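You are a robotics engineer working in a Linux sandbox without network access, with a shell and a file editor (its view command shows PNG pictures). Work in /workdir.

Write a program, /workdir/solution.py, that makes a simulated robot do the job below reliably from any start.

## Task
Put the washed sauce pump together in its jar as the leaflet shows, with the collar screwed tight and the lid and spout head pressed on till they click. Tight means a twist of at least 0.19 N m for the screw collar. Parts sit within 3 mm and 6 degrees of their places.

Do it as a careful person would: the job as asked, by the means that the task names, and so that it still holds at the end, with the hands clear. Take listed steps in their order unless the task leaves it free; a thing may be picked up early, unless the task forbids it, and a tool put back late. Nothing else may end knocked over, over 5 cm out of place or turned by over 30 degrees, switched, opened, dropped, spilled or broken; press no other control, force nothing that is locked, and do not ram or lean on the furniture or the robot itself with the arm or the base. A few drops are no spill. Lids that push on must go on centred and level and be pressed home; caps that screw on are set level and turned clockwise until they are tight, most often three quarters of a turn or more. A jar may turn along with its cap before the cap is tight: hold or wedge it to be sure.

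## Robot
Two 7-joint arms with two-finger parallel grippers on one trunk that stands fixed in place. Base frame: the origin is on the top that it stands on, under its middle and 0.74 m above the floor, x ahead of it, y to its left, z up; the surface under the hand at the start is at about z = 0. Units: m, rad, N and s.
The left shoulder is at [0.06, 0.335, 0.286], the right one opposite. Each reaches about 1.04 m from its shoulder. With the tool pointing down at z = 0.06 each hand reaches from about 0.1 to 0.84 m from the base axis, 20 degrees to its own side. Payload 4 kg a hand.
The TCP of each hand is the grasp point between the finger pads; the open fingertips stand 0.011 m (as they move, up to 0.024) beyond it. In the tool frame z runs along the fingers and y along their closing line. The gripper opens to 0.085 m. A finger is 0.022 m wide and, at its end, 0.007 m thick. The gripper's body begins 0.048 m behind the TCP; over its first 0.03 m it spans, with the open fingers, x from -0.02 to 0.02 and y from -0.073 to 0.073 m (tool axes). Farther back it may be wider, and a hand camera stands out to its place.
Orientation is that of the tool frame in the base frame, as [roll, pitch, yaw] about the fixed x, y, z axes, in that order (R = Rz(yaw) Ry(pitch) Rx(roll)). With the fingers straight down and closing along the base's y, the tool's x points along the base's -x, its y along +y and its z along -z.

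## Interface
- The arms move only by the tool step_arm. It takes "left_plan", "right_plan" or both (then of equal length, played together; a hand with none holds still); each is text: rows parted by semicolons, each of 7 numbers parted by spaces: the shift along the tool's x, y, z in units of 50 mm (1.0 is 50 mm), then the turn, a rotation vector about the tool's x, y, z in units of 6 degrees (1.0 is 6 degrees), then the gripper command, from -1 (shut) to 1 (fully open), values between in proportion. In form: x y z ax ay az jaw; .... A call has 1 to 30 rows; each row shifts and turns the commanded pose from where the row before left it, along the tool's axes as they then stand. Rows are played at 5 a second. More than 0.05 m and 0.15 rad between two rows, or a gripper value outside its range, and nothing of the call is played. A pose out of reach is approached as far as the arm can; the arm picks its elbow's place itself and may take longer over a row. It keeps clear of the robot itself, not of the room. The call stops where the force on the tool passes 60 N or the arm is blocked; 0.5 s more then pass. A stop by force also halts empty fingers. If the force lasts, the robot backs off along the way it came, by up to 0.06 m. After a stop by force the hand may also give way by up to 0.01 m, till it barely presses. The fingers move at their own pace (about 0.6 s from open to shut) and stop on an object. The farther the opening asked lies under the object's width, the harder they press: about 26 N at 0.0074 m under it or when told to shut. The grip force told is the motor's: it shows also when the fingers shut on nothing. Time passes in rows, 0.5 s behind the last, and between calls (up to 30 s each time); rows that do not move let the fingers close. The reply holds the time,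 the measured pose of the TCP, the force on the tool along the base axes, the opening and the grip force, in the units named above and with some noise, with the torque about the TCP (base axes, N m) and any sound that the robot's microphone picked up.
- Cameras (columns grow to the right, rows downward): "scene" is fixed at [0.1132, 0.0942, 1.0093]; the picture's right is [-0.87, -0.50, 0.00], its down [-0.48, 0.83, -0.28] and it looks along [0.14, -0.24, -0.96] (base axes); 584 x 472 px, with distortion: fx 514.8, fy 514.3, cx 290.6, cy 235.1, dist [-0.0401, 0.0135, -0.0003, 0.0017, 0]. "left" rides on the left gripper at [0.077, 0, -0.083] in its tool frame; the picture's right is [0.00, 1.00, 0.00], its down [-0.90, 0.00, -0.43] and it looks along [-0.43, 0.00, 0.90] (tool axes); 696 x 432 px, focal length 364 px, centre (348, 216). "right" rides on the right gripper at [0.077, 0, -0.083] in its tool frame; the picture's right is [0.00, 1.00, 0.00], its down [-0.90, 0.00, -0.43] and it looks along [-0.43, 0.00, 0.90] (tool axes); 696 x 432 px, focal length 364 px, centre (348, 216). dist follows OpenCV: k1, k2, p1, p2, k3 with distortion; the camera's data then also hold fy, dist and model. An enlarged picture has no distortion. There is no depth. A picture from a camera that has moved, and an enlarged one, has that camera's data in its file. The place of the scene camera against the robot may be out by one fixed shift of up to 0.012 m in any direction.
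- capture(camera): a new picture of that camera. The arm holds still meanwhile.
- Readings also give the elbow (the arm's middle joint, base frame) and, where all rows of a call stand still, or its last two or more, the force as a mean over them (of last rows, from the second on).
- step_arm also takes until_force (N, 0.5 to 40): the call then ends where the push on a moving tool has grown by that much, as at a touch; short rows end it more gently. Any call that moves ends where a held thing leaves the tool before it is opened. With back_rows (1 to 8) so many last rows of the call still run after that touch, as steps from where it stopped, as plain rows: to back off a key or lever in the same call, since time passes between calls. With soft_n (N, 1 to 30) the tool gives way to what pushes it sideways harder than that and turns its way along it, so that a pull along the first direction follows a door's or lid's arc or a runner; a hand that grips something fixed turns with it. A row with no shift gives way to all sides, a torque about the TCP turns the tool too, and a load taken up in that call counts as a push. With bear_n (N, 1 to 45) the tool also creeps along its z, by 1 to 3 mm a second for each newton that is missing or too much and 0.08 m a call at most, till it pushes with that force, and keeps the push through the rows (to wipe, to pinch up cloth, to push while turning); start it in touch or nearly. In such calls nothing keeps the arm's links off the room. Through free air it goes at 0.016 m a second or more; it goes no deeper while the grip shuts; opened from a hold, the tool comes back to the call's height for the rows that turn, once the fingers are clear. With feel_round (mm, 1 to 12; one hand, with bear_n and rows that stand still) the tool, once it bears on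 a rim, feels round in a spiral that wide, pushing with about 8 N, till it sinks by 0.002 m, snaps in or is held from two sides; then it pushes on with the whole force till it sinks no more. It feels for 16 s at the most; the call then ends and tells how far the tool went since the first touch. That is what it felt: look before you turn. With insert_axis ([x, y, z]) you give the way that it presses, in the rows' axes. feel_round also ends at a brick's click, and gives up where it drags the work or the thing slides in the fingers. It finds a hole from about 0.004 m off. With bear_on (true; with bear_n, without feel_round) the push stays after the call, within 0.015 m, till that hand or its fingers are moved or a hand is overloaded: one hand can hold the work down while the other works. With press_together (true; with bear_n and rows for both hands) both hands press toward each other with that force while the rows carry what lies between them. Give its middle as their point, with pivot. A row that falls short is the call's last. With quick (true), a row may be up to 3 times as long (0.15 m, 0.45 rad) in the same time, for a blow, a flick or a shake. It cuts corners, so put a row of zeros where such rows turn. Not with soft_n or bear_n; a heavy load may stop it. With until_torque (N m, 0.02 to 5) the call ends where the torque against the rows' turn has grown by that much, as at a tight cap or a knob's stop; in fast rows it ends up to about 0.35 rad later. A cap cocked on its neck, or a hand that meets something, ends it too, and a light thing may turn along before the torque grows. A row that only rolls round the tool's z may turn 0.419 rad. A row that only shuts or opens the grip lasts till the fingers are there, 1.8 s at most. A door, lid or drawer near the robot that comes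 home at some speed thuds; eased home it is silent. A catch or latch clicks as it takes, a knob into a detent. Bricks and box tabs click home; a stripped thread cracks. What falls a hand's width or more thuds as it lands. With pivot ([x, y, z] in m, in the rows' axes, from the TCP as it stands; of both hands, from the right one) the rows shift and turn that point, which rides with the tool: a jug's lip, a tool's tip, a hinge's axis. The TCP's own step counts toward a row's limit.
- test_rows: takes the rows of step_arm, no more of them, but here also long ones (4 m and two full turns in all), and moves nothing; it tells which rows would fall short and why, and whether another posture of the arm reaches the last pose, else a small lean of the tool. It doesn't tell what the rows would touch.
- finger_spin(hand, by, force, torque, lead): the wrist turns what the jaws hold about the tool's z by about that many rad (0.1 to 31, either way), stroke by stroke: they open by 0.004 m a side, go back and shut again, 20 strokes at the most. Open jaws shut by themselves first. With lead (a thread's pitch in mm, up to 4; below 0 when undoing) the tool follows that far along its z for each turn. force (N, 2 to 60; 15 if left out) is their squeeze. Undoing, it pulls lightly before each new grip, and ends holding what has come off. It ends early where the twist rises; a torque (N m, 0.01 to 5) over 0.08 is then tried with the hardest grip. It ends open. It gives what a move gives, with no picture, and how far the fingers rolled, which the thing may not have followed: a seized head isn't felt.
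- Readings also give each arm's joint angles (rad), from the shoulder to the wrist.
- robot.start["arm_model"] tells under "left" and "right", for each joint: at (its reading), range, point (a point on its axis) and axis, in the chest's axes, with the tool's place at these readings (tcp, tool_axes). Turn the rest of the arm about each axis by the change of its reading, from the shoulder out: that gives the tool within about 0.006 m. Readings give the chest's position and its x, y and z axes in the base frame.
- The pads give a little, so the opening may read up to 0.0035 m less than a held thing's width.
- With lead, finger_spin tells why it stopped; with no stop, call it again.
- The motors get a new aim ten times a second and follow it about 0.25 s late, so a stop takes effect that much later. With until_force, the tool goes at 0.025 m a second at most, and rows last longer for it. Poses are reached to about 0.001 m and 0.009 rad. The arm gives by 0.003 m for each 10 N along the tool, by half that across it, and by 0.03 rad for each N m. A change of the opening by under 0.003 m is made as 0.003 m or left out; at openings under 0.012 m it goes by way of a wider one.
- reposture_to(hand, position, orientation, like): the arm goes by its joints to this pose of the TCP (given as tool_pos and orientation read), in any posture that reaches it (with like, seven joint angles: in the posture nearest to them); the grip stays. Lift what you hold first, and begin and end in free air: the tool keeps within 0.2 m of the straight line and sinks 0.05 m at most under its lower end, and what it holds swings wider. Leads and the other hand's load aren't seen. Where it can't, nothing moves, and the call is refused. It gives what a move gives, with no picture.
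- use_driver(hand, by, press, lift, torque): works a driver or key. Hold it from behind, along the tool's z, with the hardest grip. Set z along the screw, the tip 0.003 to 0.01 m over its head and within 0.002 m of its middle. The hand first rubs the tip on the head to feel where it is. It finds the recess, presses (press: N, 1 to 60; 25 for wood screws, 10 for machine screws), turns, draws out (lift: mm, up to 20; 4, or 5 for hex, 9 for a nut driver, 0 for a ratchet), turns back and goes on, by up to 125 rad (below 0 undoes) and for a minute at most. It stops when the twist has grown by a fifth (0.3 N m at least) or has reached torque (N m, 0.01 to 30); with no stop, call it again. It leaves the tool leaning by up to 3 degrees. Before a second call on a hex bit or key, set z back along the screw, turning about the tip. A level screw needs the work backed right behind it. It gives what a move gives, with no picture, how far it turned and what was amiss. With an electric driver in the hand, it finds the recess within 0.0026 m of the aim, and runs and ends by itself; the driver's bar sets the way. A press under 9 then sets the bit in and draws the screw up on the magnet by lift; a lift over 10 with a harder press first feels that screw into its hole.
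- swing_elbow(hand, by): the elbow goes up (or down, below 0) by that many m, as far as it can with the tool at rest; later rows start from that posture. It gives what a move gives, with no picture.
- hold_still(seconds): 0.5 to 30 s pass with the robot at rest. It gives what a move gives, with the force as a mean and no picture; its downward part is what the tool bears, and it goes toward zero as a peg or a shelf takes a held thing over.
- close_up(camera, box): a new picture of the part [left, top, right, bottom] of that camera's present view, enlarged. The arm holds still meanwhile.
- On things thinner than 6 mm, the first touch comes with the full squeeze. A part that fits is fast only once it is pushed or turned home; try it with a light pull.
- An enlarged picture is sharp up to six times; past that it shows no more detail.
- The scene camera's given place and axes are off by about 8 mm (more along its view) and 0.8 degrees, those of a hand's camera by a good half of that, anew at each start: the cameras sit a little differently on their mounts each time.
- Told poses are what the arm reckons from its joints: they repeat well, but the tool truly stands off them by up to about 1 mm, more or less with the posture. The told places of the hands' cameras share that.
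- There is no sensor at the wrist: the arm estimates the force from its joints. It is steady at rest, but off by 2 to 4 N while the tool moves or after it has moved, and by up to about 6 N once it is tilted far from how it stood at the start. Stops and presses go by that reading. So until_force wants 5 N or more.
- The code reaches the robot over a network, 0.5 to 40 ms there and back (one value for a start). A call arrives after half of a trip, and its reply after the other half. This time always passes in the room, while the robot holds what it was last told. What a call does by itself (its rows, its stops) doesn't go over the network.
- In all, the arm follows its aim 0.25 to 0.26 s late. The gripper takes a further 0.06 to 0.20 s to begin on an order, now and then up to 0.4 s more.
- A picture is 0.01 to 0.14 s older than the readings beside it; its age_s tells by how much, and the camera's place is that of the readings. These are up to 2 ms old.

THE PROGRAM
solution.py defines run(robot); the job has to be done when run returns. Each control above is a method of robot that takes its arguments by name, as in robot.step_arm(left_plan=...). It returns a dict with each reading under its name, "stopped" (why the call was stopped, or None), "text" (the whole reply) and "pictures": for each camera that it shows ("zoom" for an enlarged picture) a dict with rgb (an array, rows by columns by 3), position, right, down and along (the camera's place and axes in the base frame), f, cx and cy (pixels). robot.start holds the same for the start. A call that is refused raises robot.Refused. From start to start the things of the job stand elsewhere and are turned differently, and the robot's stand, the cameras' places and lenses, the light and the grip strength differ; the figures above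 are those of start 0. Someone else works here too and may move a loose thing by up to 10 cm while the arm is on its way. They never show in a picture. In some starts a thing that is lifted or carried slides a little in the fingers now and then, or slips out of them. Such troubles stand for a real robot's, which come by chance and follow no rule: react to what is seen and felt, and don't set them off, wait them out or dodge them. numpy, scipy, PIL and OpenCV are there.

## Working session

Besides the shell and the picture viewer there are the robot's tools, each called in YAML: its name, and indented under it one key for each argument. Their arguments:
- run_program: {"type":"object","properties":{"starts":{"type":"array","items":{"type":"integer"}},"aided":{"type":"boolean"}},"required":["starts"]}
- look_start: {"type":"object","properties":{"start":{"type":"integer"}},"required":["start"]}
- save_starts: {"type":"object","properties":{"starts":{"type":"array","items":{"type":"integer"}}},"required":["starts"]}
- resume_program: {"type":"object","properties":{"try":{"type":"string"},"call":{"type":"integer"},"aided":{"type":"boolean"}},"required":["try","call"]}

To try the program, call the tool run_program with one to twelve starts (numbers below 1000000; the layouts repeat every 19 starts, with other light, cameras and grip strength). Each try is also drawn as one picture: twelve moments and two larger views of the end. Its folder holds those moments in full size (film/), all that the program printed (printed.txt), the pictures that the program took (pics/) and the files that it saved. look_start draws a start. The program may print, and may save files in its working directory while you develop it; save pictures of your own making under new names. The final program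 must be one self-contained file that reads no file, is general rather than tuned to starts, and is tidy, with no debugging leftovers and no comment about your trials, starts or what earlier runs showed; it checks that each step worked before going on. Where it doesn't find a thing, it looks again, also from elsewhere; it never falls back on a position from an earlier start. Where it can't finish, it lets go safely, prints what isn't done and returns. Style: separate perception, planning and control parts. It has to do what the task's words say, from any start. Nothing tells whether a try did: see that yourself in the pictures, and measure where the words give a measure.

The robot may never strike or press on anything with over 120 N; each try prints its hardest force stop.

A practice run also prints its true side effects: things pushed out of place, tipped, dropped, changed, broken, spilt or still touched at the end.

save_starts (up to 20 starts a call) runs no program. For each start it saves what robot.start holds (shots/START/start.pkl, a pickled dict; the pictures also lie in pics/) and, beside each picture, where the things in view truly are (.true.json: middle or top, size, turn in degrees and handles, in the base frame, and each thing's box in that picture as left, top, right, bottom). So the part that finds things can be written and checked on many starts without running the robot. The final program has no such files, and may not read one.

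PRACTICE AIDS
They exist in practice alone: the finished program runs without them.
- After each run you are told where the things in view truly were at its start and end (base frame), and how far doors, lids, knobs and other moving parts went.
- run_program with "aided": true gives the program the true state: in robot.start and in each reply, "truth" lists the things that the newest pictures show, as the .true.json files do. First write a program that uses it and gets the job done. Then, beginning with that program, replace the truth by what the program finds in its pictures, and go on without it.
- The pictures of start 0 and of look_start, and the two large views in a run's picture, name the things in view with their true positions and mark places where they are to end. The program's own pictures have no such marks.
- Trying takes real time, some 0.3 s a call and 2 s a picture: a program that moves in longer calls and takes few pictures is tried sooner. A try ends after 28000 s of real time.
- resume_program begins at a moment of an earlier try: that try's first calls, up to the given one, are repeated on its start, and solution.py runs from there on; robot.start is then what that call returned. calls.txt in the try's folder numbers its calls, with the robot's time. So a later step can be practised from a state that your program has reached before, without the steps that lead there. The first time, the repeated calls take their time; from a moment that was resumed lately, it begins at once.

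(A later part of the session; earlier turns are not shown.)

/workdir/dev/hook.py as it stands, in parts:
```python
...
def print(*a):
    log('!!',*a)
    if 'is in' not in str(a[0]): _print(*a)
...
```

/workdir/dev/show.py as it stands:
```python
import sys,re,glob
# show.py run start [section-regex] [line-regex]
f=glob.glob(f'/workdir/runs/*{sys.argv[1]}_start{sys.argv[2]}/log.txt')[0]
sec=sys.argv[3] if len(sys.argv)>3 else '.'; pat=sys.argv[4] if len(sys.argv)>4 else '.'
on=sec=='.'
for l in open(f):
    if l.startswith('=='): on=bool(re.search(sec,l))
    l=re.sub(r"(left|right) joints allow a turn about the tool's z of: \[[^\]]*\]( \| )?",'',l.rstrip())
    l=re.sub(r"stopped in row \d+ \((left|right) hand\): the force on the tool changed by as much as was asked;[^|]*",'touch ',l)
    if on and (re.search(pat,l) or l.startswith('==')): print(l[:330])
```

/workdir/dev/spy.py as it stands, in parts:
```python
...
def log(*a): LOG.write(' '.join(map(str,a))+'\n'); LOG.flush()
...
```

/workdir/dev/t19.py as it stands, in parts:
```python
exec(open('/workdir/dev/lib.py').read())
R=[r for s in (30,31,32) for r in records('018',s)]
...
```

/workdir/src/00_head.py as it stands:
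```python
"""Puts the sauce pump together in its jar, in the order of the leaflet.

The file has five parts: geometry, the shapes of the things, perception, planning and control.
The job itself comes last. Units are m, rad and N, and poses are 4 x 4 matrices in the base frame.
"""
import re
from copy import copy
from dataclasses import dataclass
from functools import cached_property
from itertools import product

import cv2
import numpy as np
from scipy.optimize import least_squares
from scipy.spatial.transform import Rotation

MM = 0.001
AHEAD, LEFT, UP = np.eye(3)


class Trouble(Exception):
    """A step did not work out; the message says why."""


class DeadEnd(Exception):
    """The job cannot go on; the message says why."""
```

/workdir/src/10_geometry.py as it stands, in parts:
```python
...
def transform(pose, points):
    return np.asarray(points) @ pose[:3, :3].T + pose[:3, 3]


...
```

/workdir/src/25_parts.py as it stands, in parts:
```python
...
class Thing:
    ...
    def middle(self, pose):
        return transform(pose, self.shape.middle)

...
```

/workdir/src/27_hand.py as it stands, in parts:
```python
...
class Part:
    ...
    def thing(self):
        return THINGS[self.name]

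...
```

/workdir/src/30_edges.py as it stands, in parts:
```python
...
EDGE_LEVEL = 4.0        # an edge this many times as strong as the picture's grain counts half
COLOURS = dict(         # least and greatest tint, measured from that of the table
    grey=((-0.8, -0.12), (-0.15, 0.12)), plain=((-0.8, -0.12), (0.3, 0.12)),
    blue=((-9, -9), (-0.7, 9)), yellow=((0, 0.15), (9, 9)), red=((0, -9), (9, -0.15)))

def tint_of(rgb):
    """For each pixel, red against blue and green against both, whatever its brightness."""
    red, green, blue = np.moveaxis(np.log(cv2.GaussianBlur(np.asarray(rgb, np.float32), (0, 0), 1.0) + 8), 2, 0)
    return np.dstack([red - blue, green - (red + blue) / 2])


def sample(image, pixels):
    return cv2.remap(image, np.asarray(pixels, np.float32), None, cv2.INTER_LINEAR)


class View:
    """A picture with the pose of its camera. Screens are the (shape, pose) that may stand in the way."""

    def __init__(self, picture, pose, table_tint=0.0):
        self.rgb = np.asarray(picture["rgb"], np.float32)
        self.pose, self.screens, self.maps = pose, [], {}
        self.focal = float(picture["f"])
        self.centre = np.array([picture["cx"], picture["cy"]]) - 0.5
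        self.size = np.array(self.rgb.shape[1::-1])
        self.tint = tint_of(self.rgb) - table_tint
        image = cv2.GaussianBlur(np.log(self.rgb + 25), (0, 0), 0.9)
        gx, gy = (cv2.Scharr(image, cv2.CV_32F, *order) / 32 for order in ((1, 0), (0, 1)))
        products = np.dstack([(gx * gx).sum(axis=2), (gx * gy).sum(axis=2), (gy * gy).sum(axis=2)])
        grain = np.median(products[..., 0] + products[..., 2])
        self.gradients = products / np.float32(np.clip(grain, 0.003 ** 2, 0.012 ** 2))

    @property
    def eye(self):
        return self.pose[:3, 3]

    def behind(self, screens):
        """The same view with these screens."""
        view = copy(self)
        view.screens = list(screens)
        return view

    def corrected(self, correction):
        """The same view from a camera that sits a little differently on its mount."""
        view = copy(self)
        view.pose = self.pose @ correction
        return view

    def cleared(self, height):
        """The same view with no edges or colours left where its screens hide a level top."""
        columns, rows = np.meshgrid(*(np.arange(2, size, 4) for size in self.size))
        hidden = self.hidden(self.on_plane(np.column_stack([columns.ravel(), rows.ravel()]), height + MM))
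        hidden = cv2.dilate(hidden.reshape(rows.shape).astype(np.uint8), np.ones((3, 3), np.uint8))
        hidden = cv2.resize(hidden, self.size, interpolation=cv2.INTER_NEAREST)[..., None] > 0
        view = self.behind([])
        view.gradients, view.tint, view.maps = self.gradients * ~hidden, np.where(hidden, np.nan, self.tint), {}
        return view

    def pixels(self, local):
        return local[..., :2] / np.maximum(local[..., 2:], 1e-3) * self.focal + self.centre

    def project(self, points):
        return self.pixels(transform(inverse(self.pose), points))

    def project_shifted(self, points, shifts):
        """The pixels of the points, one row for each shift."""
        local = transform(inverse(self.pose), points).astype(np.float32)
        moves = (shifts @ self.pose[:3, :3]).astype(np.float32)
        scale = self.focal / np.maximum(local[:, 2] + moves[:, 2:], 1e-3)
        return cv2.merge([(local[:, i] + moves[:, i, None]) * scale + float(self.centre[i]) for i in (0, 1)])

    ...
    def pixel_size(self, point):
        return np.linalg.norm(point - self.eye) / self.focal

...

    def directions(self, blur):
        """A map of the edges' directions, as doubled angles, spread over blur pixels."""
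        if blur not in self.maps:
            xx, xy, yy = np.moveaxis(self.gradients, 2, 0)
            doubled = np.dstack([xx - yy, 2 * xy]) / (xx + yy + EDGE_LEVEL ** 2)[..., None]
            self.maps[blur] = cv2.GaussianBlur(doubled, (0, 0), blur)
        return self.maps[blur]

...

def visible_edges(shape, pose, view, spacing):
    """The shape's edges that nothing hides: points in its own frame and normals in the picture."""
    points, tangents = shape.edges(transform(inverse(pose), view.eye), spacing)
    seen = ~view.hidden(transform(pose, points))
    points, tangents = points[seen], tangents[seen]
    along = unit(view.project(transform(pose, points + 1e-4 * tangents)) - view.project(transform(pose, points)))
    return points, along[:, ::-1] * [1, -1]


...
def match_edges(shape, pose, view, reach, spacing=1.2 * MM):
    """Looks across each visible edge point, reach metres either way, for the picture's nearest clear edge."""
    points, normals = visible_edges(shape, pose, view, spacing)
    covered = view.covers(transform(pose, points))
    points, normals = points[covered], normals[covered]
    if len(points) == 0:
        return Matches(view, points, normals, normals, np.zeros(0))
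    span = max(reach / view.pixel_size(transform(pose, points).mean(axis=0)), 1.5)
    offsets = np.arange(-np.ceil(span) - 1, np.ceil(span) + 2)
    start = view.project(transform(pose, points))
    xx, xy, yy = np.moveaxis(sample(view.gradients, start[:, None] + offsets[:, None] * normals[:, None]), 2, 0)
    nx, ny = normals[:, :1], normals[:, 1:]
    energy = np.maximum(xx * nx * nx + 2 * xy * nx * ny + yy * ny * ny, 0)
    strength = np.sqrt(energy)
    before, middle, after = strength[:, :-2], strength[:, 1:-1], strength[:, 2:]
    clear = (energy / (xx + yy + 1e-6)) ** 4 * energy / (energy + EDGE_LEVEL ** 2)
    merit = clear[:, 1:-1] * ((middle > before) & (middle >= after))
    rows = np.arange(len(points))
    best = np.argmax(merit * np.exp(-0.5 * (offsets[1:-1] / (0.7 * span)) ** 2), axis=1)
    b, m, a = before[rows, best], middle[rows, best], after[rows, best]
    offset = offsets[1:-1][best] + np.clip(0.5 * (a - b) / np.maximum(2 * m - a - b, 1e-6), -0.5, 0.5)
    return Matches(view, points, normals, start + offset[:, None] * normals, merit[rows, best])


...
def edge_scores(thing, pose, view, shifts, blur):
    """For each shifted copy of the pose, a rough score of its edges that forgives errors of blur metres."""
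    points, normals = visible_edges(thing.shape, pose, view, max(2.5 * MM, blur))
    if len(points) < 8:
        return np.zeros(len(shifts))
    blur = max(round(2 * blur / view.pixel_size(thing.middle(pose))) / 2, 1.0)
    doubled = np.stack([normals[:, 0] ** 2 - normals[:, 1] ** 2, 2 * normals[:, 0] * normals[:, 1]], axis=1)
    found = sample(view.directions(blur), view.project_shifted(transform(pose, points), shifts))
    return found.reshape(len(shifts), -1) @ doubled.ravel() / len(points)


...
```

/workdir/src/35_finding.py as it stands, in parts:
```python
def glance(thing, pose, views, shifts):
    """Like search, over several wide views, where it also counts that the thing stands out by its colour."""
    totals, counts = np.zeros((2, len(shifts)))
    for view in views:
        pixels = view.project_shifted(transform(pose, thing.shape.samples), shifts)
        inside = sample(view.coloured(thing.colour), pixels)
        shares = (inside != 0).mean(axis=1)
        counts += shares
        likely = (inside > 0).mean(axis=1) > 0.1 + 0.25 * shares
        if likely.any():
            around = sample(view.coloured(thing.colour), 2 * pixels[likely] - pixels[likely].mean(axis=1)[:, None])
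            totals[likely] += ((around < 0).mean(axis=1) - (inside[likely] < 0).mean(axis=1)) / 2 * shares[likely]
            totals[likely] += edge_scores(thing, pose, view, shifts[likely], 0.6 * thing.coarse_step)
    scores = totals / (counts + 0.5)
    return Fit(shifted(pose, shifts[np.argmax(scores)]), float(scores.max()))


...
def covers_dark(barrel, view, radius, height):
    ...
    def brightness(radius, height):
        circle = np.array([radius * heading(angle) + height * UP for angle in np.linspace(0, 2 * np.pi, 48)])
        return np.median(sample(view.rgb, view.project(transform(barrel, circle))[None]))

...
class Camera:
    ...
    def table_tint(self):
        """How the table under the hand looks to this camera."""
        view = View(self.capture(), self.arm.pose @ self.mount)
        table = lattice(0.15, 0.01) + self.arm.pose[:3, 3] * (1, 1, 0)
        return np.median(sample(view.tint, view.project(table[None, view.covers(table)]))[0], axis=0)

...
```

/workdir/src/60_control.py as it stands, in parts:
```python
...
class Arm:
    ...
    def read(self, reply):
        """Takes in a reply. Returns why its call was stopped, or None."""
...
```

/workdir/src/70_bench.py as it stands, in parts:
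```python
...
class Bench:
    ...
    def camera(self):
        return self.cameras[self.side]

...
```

```bash
cd /workdir && python3 dev/show.py 020 30 'barrel' | cut -c1-200 | sed -n 14,75p
```

```text
   F rate ball 0.39 cpu 0.0
   F plan_insertion barrel right pitch 0.00/0.00 cost 0.00 open 0.062 to [0.2055 0.0943 0.1485] cpu 1.2
  158 step r t478.8 p 325.6 -193.8 320.2 F 0.2 -2.2 0.0 Tz -0.060 w 62.5 g 0  barrel:326 -196 61 y-163 t0
  159 repo r t484.0 p 326.0 -194.7 319.6 F 0.0 -1.3 -0.4 Tz -0.270 w 62.5 g 0  barrel:326 -196 61 y-163 t0
  160 step r t485.3 p 325.3 -195.1 199.3 F 0.5 -1.4 0.1 Tz -0.310 w 62.0 g 0  barrel:326 -196 61 y-163 t0
  161 step r t486.6 p 325.2 -195.3 180.4 F -0.9 -0.5 0.6 Tz -0.250 w 62.0 g 0 {'until_force': 10} barrel:326 -196 61 y-163 t0
  162 hold r t487.6 p 325.3 -195.4 180.7 F -0.9 -0.4 0.7 Tz -0.250 w 62.0 g 0  barrel:326 -196 61 y-163 t0
   F fit_resting barrel pic 163 sup 0.86 d -0.2 -0.2 0.4 err -0.6 0.8 0.6 tilt 0.0/0 cpu 0.1
  164 step r t490.5 p 325.5 -194.8 131.2 F -0.6 -1.6 1.5 Tz -0.180 w 62.0 g 0 {'until_force': 10} barrel:326 -196 61 y-163 t0
  165 hold r t491.5 p 325.6 -194.8 131.6 F -0.6 -1.5 1.5 Tz -0.180 w 62.0 g 0  barrel:326 -196 61 y-163 t0
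   F fit_resting barrel pic 166 sup 0.76 d -0.2 -0.2 0.3 err -0.8 0.6 0.9 tilt 0.1/0 cpu 0.1
  167 step r t492.4 p 325.6 -194.8 131.5 F -0.6 -1.6 1.6 Tz -0.180 w 62.0 g 0  barrel:326 -196 61 y-163 t0
  168 step r t494.3 p 324.9 -194.8 131.6 F 0.4 -2.1 1.4 Tz -0.140 w 42.0 g 32  barrel:325 -196 61 y-163 t0
  169 hold r t495.3 p 324.9 -194.8 131.6 F 0.4 -2.0 1.4 Tz -0.140 w 42.0 g 32  barrel:325 -196 61 y-163 t0
      ** shifted barrel [0.325, -0.196, 0.061] -163.0 -> [0.4, -0.284, 0.026] -139.0 89 tool [0.3255, -0.1953, 0.2785]
  170 step r t497.7 p 325.5 -195.3 278.5 F -1.2 -0.6 -1.5 Tz -0.320 w 0.0 g 27  barrel:400 -284 26 y-139 t89 STOP stopped in row 11 (right hand): the held thing left the tool; the commanded pose is no
!! barrel: stopped in row 11 (right hand): the held thing left the tool; the commanded pose is now the measured one
      ** shifted barrel [0.4, -0.284, 0.026] -139.0 -> [0.404, -0.289, 0.019] -139.0 87 tool [0.3259, -0.1953, 0.2789]
  171 step r t499.9 p 325.9 -195.3 278.9 F 0.0 -0.1 -0.3 Tz -0.290 w 62.0 g 0  barrel:404 -289 19 y-139 t87
  172 step r t500.8 p 325.4 -195.1 320.5 F -0.7 -1.5 -0.9 Tz -0.360 w 62.0 g 0  barrel:404 -289 19 y-139 t87
  173 repo r t505.1 p 329.6 -440.2 379.4 F 0.4 -0.1 -0.6 Tz -0.320 w 62.0 g 0  barrel:404 -289 19 y-139 t87
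  174 repo l t509.4 p 204.7 94.0 320.1 F -0.4 1.6 0.4 Tz -0.130 w 31.9 g 0  barrel:404 -289 19 y-139 t87
  175 hold l t510.4 p 204.9 94.1 320.2 F -0.2 1.7 0.4 Tz -0.130 w 31.9 g 0  barrel:404 -289 19 y-139 t87
   F fit_resting lid pic 176 sup 0.80 d 0.2 0.4 0.3 err 0.7 0.7 0.3 tilt 0.1/0 dyaw 0.3 cpu 0.3
  177 repo l t515.0 p 330.2 440.7 380.4 F -0.1 0.7 -0.2 Tz -0.230 w 31.9 g 0  barrel:404 -289 19 y-139 t87
  178 repo r t517.9 p 326.5 -194.9 319.5 F -0.2 -2.1 -0.3 Tz -0.230 w 62.0 g 0  barrel:404 -289 19 y-139 t87
  179 hold r t518.9 p 326.7 -195.3 319.6 F -0.2 -2.2 -0.4 Tz -0.240 w 62.0 g 0  barrel:404 -289 19 y-139 t87
   F fit_resting barrel pic 180 sup 0.01 d 11.8 -2.6 0.0 err -66.0 90.8 42.0 tilt 0.2/87 cpu 0.1
   F scan barrel views 1 0.20 err -27.6 28.4 42.0 tilt 0.0/87 cpu 0.5
   F scan barrel views 1 0.28 err -183.7 321.6 108.3 tilt 91.5/87 ; 0.23 err -159.7 318.6 113.1 tilt 85.9/87 cpu 0.4
  182 repo r t523.5 p 224.4 34.7 319.8 F 0.2 -1.4 -1.3 Tz -0.080 w 62.0 g 0  barrel:404 -289 19 y-139 t87
  183 hold r t524.5 p 224.6 34.5 319.9 F 0.3 -1.5 -1.3 Tz -0.080 w 62.0 g 0  barrel:404 -289 19 y-139 t87
   F fit_resting barrel pic 184 sup 0.49 d -4.7 14.3 2.8 err -188.4 335.9 111.2 tilt 87.3/87 cpu 0.1
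   F rate spout 0.62 cpu 0.1
   F rate bush - cpu 0.0
   F rate ring - cpu 0.0
   F rate collar 0.70 cpu 0.1
   F rate rest - cpu 0.0
   F rate spring - cpu 0.0
   F rate plunger - cpu 0.0
   F rate ball - cpu 0.0
!! barrel: neither hand can take it where it lies
  186 repo r t529.7 p 330.0 -440.3 380.5 F 1.2 -0.8 0.0 Tz -0.190 w 62.0 g 0  barrel:404 -289 19 y-139 t87
  187 repo l t531.9 p 205.5 242.8 320.4 F -0.9 0.8 1.7 Tz -0.130 w 31.9 g 0  barrel:404 -289 19 y-139 t87
  188 hold l t533.0 p 205.3 243.9 320.1 F -0.3 0.6 2.1 Tz -0.140 w 31.9 g 0  barrel:404 -289 19 y-139 t87
   F fit_resting lid pic 189 sup 0.73 d -0.9 0.5 0.1 err -0.1 1.3 0.1 tilt 0.1/0 dyaw 0.3 cpu 0.3
  190 repo l t538.0 p 220.1 48.0 320.2 F -0.7 1.8 -0.3 Tz -0.150 w 31.9 g 0  barrel:404 -289 19 y-139 t87
  191 hold l t539.0 p 220.0 48.5 320.0 F -0.5 1.2 0.3 Tz -0.080 w 31.9 g 0  barrel:404 -289 19 y-139 t87
   F fit_resting barrel pic 192 sup 0.48 d 13.6 8.6 -0.4 err -174.8 344.5 -0.6 tilt 90.5/87 cpu 0.2
   F rate spout - cpu 0.0
   F rate bush - cpu 0.0
   F rate ring - cpu 0.0
   F rate collar - cpu 0.0
   F rate rest 0.62 cpu 0.1
   F rate spring 0.31 cpu 0.2
   F rate plunger - cpu 0.0
   F rate ball - cpu 0.0
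!! barrel: neither hand can take it where it lies
  194 repo l t540.9 p 204.6 95.4 320.5 F 0.6 0.9 0.8 Tz -0.200 w 31.9 g 0  barrel:404 -289 19 y-139 t87
  195 hold l t542.0 p 204.7 95.0 320.3 F 0.6 0.8 0.8 Tz -0.190 w 31.9 g 0  barrel:404 -289 19 y-139 t87
   F fit_resting lid pic 196 sup 0.88 d 0.9 -0.5 0.3 err 0.7 0.8 0.3 tilt 0.0/0 dyaw 0.4 cpu 0.3
  197 repo l t543.4 p 234.0 56.7 320.2 F -0.8 1.6 0.5 Tz -0.050 w 31.9 g 0  barrel:404 -289 19 y-139 t87
```

View /workdir/runs/020_start30/film.png

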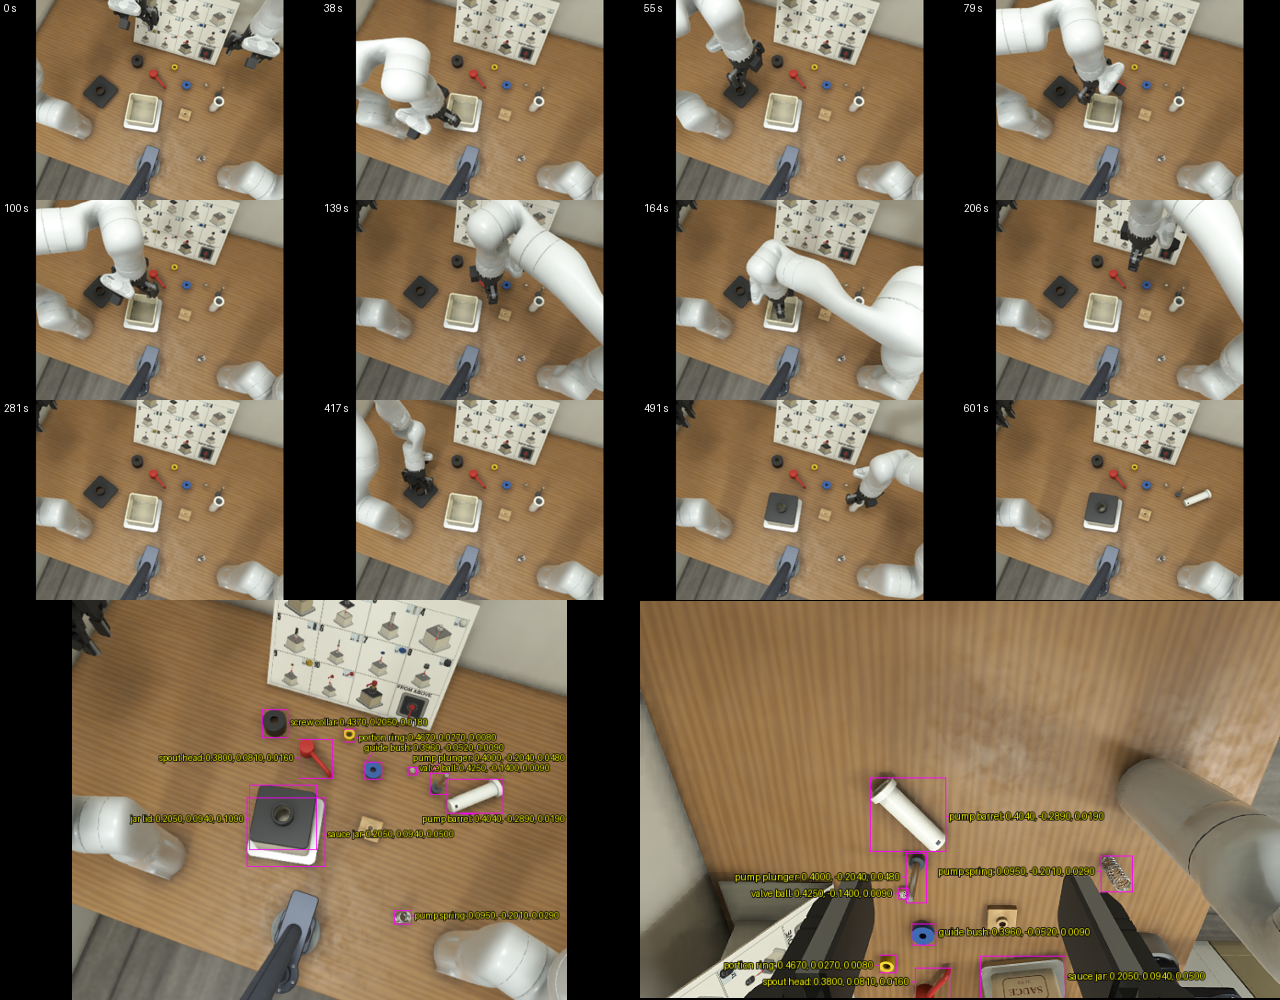

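```bash
cd /workdir && python3 - <<'EOF'
p='src/30_edges.py'; s=open(p).read()
def between(a,b): return s[s.index(a):s.index(b)]
s=s.replace(between('def tint_of(rgb):','    @property\n    def eye'),'''def sample(image, pixels):
    return cv2.remap(image, np.asarray(pixels, np.float32), None, cv2.INTER_LINEAR)


class Picture:
    """A picture and the maps that are drawn from it, which are blank where it is not shown.

    The maps are large, so only the latest few of all pictures are kept.
    """

    def __init__(self, rgb, table_tint, shown=True):
        self.rgb, self.table_tint, self.shown = np.ascontiguousarray(rgb), table_tint, shown

    def tint(self):
        """Red against blue and green against both, whatever the brightness, measured from the table's tint."""
        red, green, blue = cv2.split(np.log(cv2.GaussianBlur(self.rgb.astype(np.float32), (0, 0), 1.0) + 8))
        return cv2.merge([red - blue, green - (red + blue) / 2]) - np.float32(self.table_tint)

    @lru_cache(8)
    def gradients(self):
        """The products xx, xy and yy of the gradient, as multiples of the picture's grain."""
        image = cv2.GaussianBlur(np.log(self.rgb.astype(np.float32) + 25), (0, 0), 0.9)
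        gx, gy = (cv2.Scharr(image, cv2.CV_32F, *order, scale=1 / 32) for order in ((1, 0), (0, 1)))
        xx, xy, yy = (sum(cv2.split(product)) for product in (gx * gx, gx * gy, gy * gy))
        scale = np.float32(self.shown / np.clip(np.median((xx + yy)[::3, ::3]), 0.003 ** 2, 0.012 ** 2))
        return cv2.merge([xx * scale, xy * scale, yy * scale])

    @lru_cache(14)
    def directions(self, blur):
        """The edges' directions, as doubled angles, spread over blur pixels."""
        xx, xy, yy = cv2.split(self.gradients())
        total = xx + yy + EDGE_LEVEL ** 2
        return cv2.GaussianBlur(cv2.merge([(xx - yy) / total, 2 * xy / total]), (0, 0), blur)

    @lru_cache(16)
    def coloured(self, colour):
        """1 where the picture has this colour and -1 where it has another."""
        return np.where(cv2.inRange(self.tint(), *COLOURS[colour]), 1, -1).astype(np.float32) * self.shown


class View:
    """A picture with the pose of its camera. Screens are the (shape, pose) that may stand in the way."""

    def __init__(self, shot, pose, table_tint=0.0):
        self.picture, self.pose, self.screens = Picture(shot["rgb"], table_tint), pose, []
        self.focal = float(shot["f"])
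        self.centre = np.array([shot["cx"], shot["cy"]]) - 0.5
        self.size = np.array(self.picture.rgb.shape[1::-1])

''')
s=s.replace(between('        hidden = cv2.resize(hidden, self.size','    def pixels(self, local):'),'''        view = self.behind([])
        view.picture = Picture(self.picture.rgb, self.picture.table_tint,
                               cv2.resize(hidden, self.size, interpolation=cv2.INTER_NEAREST) == 0)
        return view

''')
s=s.replace(between('\n    def directions(self, blur):\n        """A map of','\n\ndef visible_edges'),'')
s=s.replace('''    xx, xy, yy = np.moveaxis(sample(view.gradients, start[:, None] + offsets[:, None] * normals[:, None]), 2, 0)''','''    xx, xy, yy = cv2.split(sample(view.picture.gradients(), start[:, None] + offsets[:, None] * normals[:, None]))''')
s=s.replace('view.coloured(','view.picture.coloured(')
s=s.replace('''    blur = max(round(2 * blur / view.pixel_size(thing.middle(pose))) / 2, 1.0)
''','''    directions = view.picture.directions(1.3 ** max(round(np.log(blur / view.pixel_size(thing.middle(pose))) / 0.26), 0))
''')
s=s.replace('''    found = sample(view.directions(blur), view.project_shifted(transform(pose, points), shifts))
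    return found.reshape(len(shifts), -1) @ doubled.ravel() / len(points)
''','''    found = (sample(directions, view.project_shifted(transform(pose, points), batch)).reshape(len(batch), -1)
             for batch in np.array_split(shifts, len(shifts) // 800 + 1))
    return np.concatenate([rows @ doubled.ravel().astype(np.float32) for rows in found]) / len(points)
''')
open(p,'w').write(s)
p='src/35_finding.py'; s=open(p).read()
s=s.replace('view.coloured(','view.picture.coloured(').replace('view.rgb','view.picture.rgb').replace('view.tint','view.picture.tint()')
s=s.replace("np.log(sample(view.picture.rgb, view.project(points).reshape(*up.shape, 2))[..., 1] + 10)","np.log(sample(view.picture.rgb, view.project(points).reshape(*up.shape, 2))[..., 1] + 10.0)")
open(p,'w').write(s)
p='src/00_head.py'; s=open(p).read()
s=s.replace('import cached_property','import cached_property, lru_cache')
open(p,'w').write(s)
for p in('dev/hook.py','dev/lib.py'):
    s=open(p).read(); s=s.replace('view.rgb','view.picture.rgb'); open(p,'w').write(s)
s=open('dev/t20.py').read().replace("; print([list(v.maps) for v in vs])","").replace("print([list(v.maps) for v in ws])","")
open('dev/t20.py','w').write(s)
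EOF
OMP_NUM_THREADS=1 python3 dev/t20.py
```

```text
load 98 ['49108'] 0.3
16 [6, 9, 12, 15, 18, 23, 26, 29, 32, 111, 114, 117, 120, 124, 127, 130, 133, 138, 147, 153]
cal views 106 ['57040'] 0.4
[696 432]
calibrated 195 ['136216'] 4.0
wide 195 ['136216'] 4.2
jar 0.66 236 ['184204'] 10.2
leaflet 0.63 241 ['172292'] 12.0
lid 0.63 245 ['188608'] 19.8
spout 0.62 245 ['186552'] 22.0
bush 0.78 245 ['187736'] 22.5
ring 0.74 245 ['190096'] 23.0
collar 0.70 245 ['190976'] 24.7
barrel 0.66 247 ['194500'] 26.2
rest 0.57 247 ['188336'] 32.8
spring 0.23 247 ['184560'] 39.4
plunger 0.41 248 ['197480'] 41.0
ball 0.47 248 ['193388'] 42.7
```

```bash
cd /workdir && cat > dev/stats.py <<'EOF'
import sys,re,glob,collections,numpy as np
D=collections.defaultdict(list)
for pat in sys.argv[1:]:
  for f in sorted(glob.glob(f'/workdir/runs/{pat}*/log.txt')):
    sec=''
    for l in open(f):
        if l.startswith('=='): sec=l.split()[1]
        m=re.match(r'\s+F (fit_\w+) (\w+) pic (\d+) sup (\S+) d \S+ \S+ \S+ err (\S+) (\S+) (\S+) tilt (\S+)/(\S+)',l)
        if m and sec!='survey':
            e=np.array(m.group(5,6,7),float); good=np.linalg.norm(e[:2])<4 and abs(e[2])<6
            role='' if m[2]==sec else ' host'
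            D[(m[2]+role,m[1][4:],'lying' if float(m[9])>30 and m[2]!='ball' else '',good)].append((float(m[4]),*e,f.split('/')[-2]+':'+m[3]))
for k in sorted(D):
    v=sorted(D[k]); a=np.array([x[:4] for x in v])
    if k[3]: print(f'{k[0]:13s}{k[1]:9s}{k[2]:6s} n {len(v):3d} sup {a[0,0]:.2f} {np.percentile(a[:,0],10):.2f} {np.median(a[:,0]):.2f}  xy rms {np.sqrt((a[:,1:3]**2).sum(1).mean()):.1f} max {np.hypot(a[:,1],a[:,2]).max():.1f} z {a[:,3].min():.1f} {a[:,3].mean():.1f} {a[:,3].max():.1f}  low {v[0][4]}')
    else: print(f'   FALSE {k[0]} {k[1]} {k[2]} n {len(v)}',' '.join(f'{x[0]:.2f}@{x[4]}' for x in v[::-1][:3]))
EOF
python3 dev/stats.py 018 020; grep -h "F felt\|F bore" runs/020*/log.txt | head -40
```

```text
ball         held            n   3 sup 0.46 0.47 0.52  xy rms 1.3 max 1.7 z -0.7 -0.4 -0.2  low 018_start30:419
ball         resting         n  15 sup 0.54 0.63 0.78  xy rms 1.2 max 3.4 z -0.3 -0.0 0.3  low 018_start30:403
   FALSE ball threaded  n 4 0.56@018_start31:182 0.56@018_start32:181 0.55@018_start30:398
ball         threaded        n   2 sup 0.50 0.50 0.51  xy rms 1.0 max 1.1 z 2.4 3.2 4.0  low 018_start32:216
barrel       held            n   9 sup 0.71 0.72 0.74  xy rms 0.7 max 1.2 z -0.3 1.0 1.9  low 018_start30:377
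barrel       resting         n  30 sup 0.70 0.73 0.83  xy rms 1.4 max 3.6 z 0.1 1.5 4.5  low 020_start33:167
   FALSE barrel resting lying n 12 0.65@020_start30:213 0.64@020_start30:255 0.60@020_start30:248
barrel       threaded        n  13 sup 0.82 0.83 0.85  xy rms 1.5 max 2.9 z 1.6 2.5 4.3  low 018_start30:299
barrel host  resting         n  34 sup 0.75 0.78 0.83  xy rms 1.5 max 2.1 z -0.5 2.1 3.4  low 018_start31:242
bush         held            n  19 sup 0.70 0.76 0.79  xy rms 0.5 max 0.9 z -0.9 -0.1 0.7  low 018_start32:334
   FALSE bush resting  n 3 0.95@020_start38:331 0.00@018_start31:800 0.00@018_start31:809
bush         resting         n  40 sup 0.86 0.87 0.92  xy rms 0.8 max 2.5 z -0.6 -0.1 0.5  low 018_start31:822
bush         threaded        n   5 sup 0.78 0.80 0.87  xy rms 1.2 max 2.1 z 0.2 1.8 2.6  low 020_start33:344
collar       held            n   8 sup 0.68 0.68 0.71  xy rms 0.7 max 0.9 z -0.5 0.5 1.2  low 020_start38:393
   FALSE collar resting  n 4 0.48@020_start33:429 0.38@020_start33:426 0.38@020_start33:423
collar       resting         n  15 sup 0.68 0.72 0.81  xy rms 0.8 max 1.7 z -0.1 0.3 0.9  low 018_start31:925
collar       threaded        n   7 sup 0.55 0.57 0.66  xy rms 0.6 max 0.8 z 0.7 1.4 2.7  low 018_start30:602
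jar host     resting         n   7 sup 0.57 0.58 0.75  xy rms 1.0 max 1.8 z -0.3 0.5 1.0  low 018_start32:113
lid          held            n   6 sup 0.73 0.73 0.77  xy rms 0.5 max 0.8 z -0.5 0.4 1.1  low 018_start32:112
   FALSE lid resting  n 1 0.17@018_start30:123
lid          resting         n  21 sup 0.71 0.73 0.80  xy rms 0.6 max 0.9 z -0.2 0.5 1.0  low 018_start32:106
lid          threaded        n   9 sup 0.70 0.71 0.75  xy rms 0.5 max 0.7 z -0.3 0.4 0.9  low 018_start32:140
   FALSE lid host resting  n 12 0.52@020_start33:416 0.43@020_start33:583 0.43@020_start33:465
lid host     resting         n  57 sup 0.73 0.77 0.83  xy rms 0.7 max 2.3 z -0.7 0.2 0.7  low 020_start30:189
plunger      held            n   5 sup 0.58 0.61 0.67  xy rms 0.7 max 1.2 z 0.3 0.9 1.6  low 018_start30:490
   FALSE plunger resting  n 2 0.86@020_start38:293 0.07@018_start32:278
plunger      resting         n  17 sup 0.69 0.70 0.80  xy rms 0.7 max 1.3 z -0.0 0.2 0.7  low 020_start33:277
   FALSE plunger threaded  n 1 0.31@018_start31:585
plunger      threaded        n   4 sup 0.77 0.77 0.78  xy rms 0.8 max 1.1 z -0.1 0.6 1.5  low 018_start32:313
   FALSE plunger host resting  n 25 0.38@018_start31:742 0.37@018_start31:637 0.35@018_start31:672
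plunger host resting         n  13 sup 0.73 0.75 0.80  xy rms 1.0 max 1.7 z -0.7 0.3 1.5  low 018_start32:485
ring         held            n  13 sup 0.73 0.74 0.79  xy rms 0.6 max 1.7 z -0.5 0.3 1.6  low 018_start32:448
   FALSE ring resting  n 3 0.90@020_start38:439 0.00@018_start32:419 0.00@018_start32:428
ring         resting         n  43 sup 0.28 0.73 0.89  xy rms 1.1 max 4.0 z 0.0 0.6 1.8  low 018_start31:1309
ring         threaded        n   3 sup 0.84 0.85 0.88  xy rms 1.0 max 1.7 z 1.1 1.8 2.8  low 018_start32:463
   FALSE spout held  n 3 0.68@020_start38:497 0.65@020_start38:533 0.65@020_start38:529
spout        held            n   3 sup 0.46 0.50 0.64  xy rms 2.3 max 3.7 z -1.8 -0.6 0.4  low 020_start38:493
spout        resting         n  11 sup 0.70 0.70 0.75  xy rms 1.8 max 3.8 z -1.3 -0.5 0.1  low 018_start32:474
spout        threaded        n   6 sup 0.67 0.68 0.70  xy rms 0.7 max 1.3 z -1.8 -0.4 0.3  low 018_start32:500
   FALSE spring held  n 10 0.55@018_start31:252 0.54@018_start31:263 0.54@018_start31:241
spring       held            n  12 sup 0.42 0.43 0.48  xy rms 2.1 max 3.8 z -1.4 2.0 3.8  low 018_start31:359
   FALSE spring resting  n 5 0.71@018_start31:525 0.62@018_start31:289 0.61@018_start31:346
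spring       resting         n  25 sup 0.51 0.56 0.66  xy rms 1.8 max 3.5 z 0.0 1.3 4.4  low 018_start31:292
spring       threaded        n   2 sup 0.59 0.60 0.64  xy rms 2.1 max 2.4 z -1.0 -0.6 -0.1  low 018_start32:250
   FALSE spring threaded lying n 1 0.51@018_start31:549
   F felt lid force 28 off -0.5
   F felt lid force 28 off 1.2
   F felt barrel force 15 off 0.9
   F bore pic 204 ball 0.28 spring 0.29
   F bore pic 239 ball 1.21 spring 0.29
   F bore pic 273 ball 1.25 spring 0.97
   F felt bush force 15 off 0.9
   F felt lid force 28 off -0.1
   F bore pic 221 ball 0.25 spring 0.28
   F bore pic 255 ball 1.31 spring 0.28
   F bore pic 289 ball 1.14 spring 0.96
   F felt bush force 15 off -0.0
   F felt collar force 15 off 0.4
   F felt spout force 28 off -0.8
```

```bash
cd /workdir && for f in runs/0{09,14,15,16,17,18,20}*/log.txt; do grep -B2 -h "held thing left" $f | grep -v "^!!\|F \(fit\|rate\|plan\|scan\)" | grep -E "^ +[0-9]+ " | tail -n +1 | sed -E 's/F .* w / w /; s/STOP.*left the tool.*/LEFT/' | cut -c1-110 | sed "s|^|$(basename $(dirname $f)) |"; done | head -70
```

```text
009_start1   173 step r t377.7 p 341.9 -367.9 262.6  w 27.2 g 40  ring:342 -367 244 y117 t0  right joints allow a turn ab
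009_start1   174 step r t379.5 p 311.7 -174.5 262.2  w 0.0 g 21  ring:313 -232 8 y120 t1 LEFT
009_start11   189 step l t387.8 p 399.8 111.4 35.5  w 37.2 g 31  spout:380 81 16 y-34 t0  left joints allow a turn about t
009_start11   190 step l t389.7 p 400.0 111.6 225.9  w 0.0 g 25  spout:360 88 16 y-38 t0 LEFT
009_start11   206 step l t409.5 p 382.0 117.6 34.6  w 38.0 g 30  spout:360 89 16 y-38 t0  left joints allow a turn about t
009_start11   207 step l t411.4 p 381.8 117.3 226.0  w 0.0 g 22  spout:444 185 16 y-58 t0 LEFT
009_start13   195 step l t408.5 p 426.3 409.2 271.3  w 37.2 g 40  spout:398 436 251 y-131 t0  left joints allow a turn abo
009_start13   196 repo l t412.1 p 448.5 302.4 278.8  w 0.0 g 26  spout:381 314 17 y-84 t1 LEFT
009_start5   191 step l t396.9 p 165.2 185.6 55.7  w 30.0 g 27  spout:164 227 16 y-179 t0  left joints allow a turn about
009_start5   192 step l t397.6 p 165.8 185.7 94.2  w 0.0 g 21  spout:165 228 16 y180 t0 LEFT
009_start5   208 step l t417.9 p 163.8 187.9 51.5  w 35.5 g 26  spout:167 229 17 y178 t1  left joints allow a turn about 
009_start5   209 step l t418.6 p 163.7 187.2 99.2  w 0.0 g 18  spout:160 228 16 y-166 t0 LEFT
016_start30   592 step l t905.5 p 206.7 91.6 149.9  w 41.6 g 33  barrel:205 94 75 y-141 t0  left joints allow a turn about
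016_start30   593 hold l t906.5 p 206.7 91.6 149.9  w 41.6 g 33  barrel:205 94 75 y-141 t0  
016_start30   594 step l t908.6 p 207.4 92.3 272.6  w 0.0 g 24  barrel:205 94 75 y-141 t0 LEFT
016_start30   628 step l t960.6 p 206.0 92.6 148.7  w 41.6 g 32  barrel:205 94 75 y-141 t0  left joints allow a turn about
016_start30   629 hold l t961.6 p 206.0 92.6 148.7  w 41.6 g 33  barrel:205 94 75 y-141 t0  
016_start30   630 step l t963.3 p 205.0 92.7 225.0  w 0.0 g 25  barrel:205 95 75 y-141 t0 LEFT
018_start30   114 hold l t299.1 p 247.4 316.3 43.4  w 44.9 g 33  lid:243 316 17 y160 t0  
018_start30   115 step l t300.5 p 247.8 315.7 118.3  w 0.0 g 3  lid:245 313 17 y158 t0 LEFT
018_start31   540 step l t862.0 p 449.9 79.3 257.3  w 0.0 g 27  spring:471 231 15 y19 t90 LEFT
018_start32   266 step r t537.3 p 530.4 -181.6 103.5  w 11.5 g 22  plunger:530 -181 48 y-174 t0  head pan, tilt: [0.356, 1
018_start32   267 hold r t538.3 p 530.4 -181.6 103.5  w 11.5 g 23  plunger:530 -181 48 y-174 t0  head pan, tilt: [0.356, 1
018_start32   268 step r t539.9 p 529.9 -181.9 182.8  w 0.0 g 18  plunger:531 -181 48 y-178 t0 LEFT
020_start30   169 hold r t495.3 p 324.9 -194.8 131.6  w 42.0 g 32  barrel:325 -196 61 y-163 t0  
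020_start30   170 step r t497.7 p 325.5 -195.3 278.5  w 0.0 g 27  barrel:400 -284 26 y-139 t89 LEFT
```

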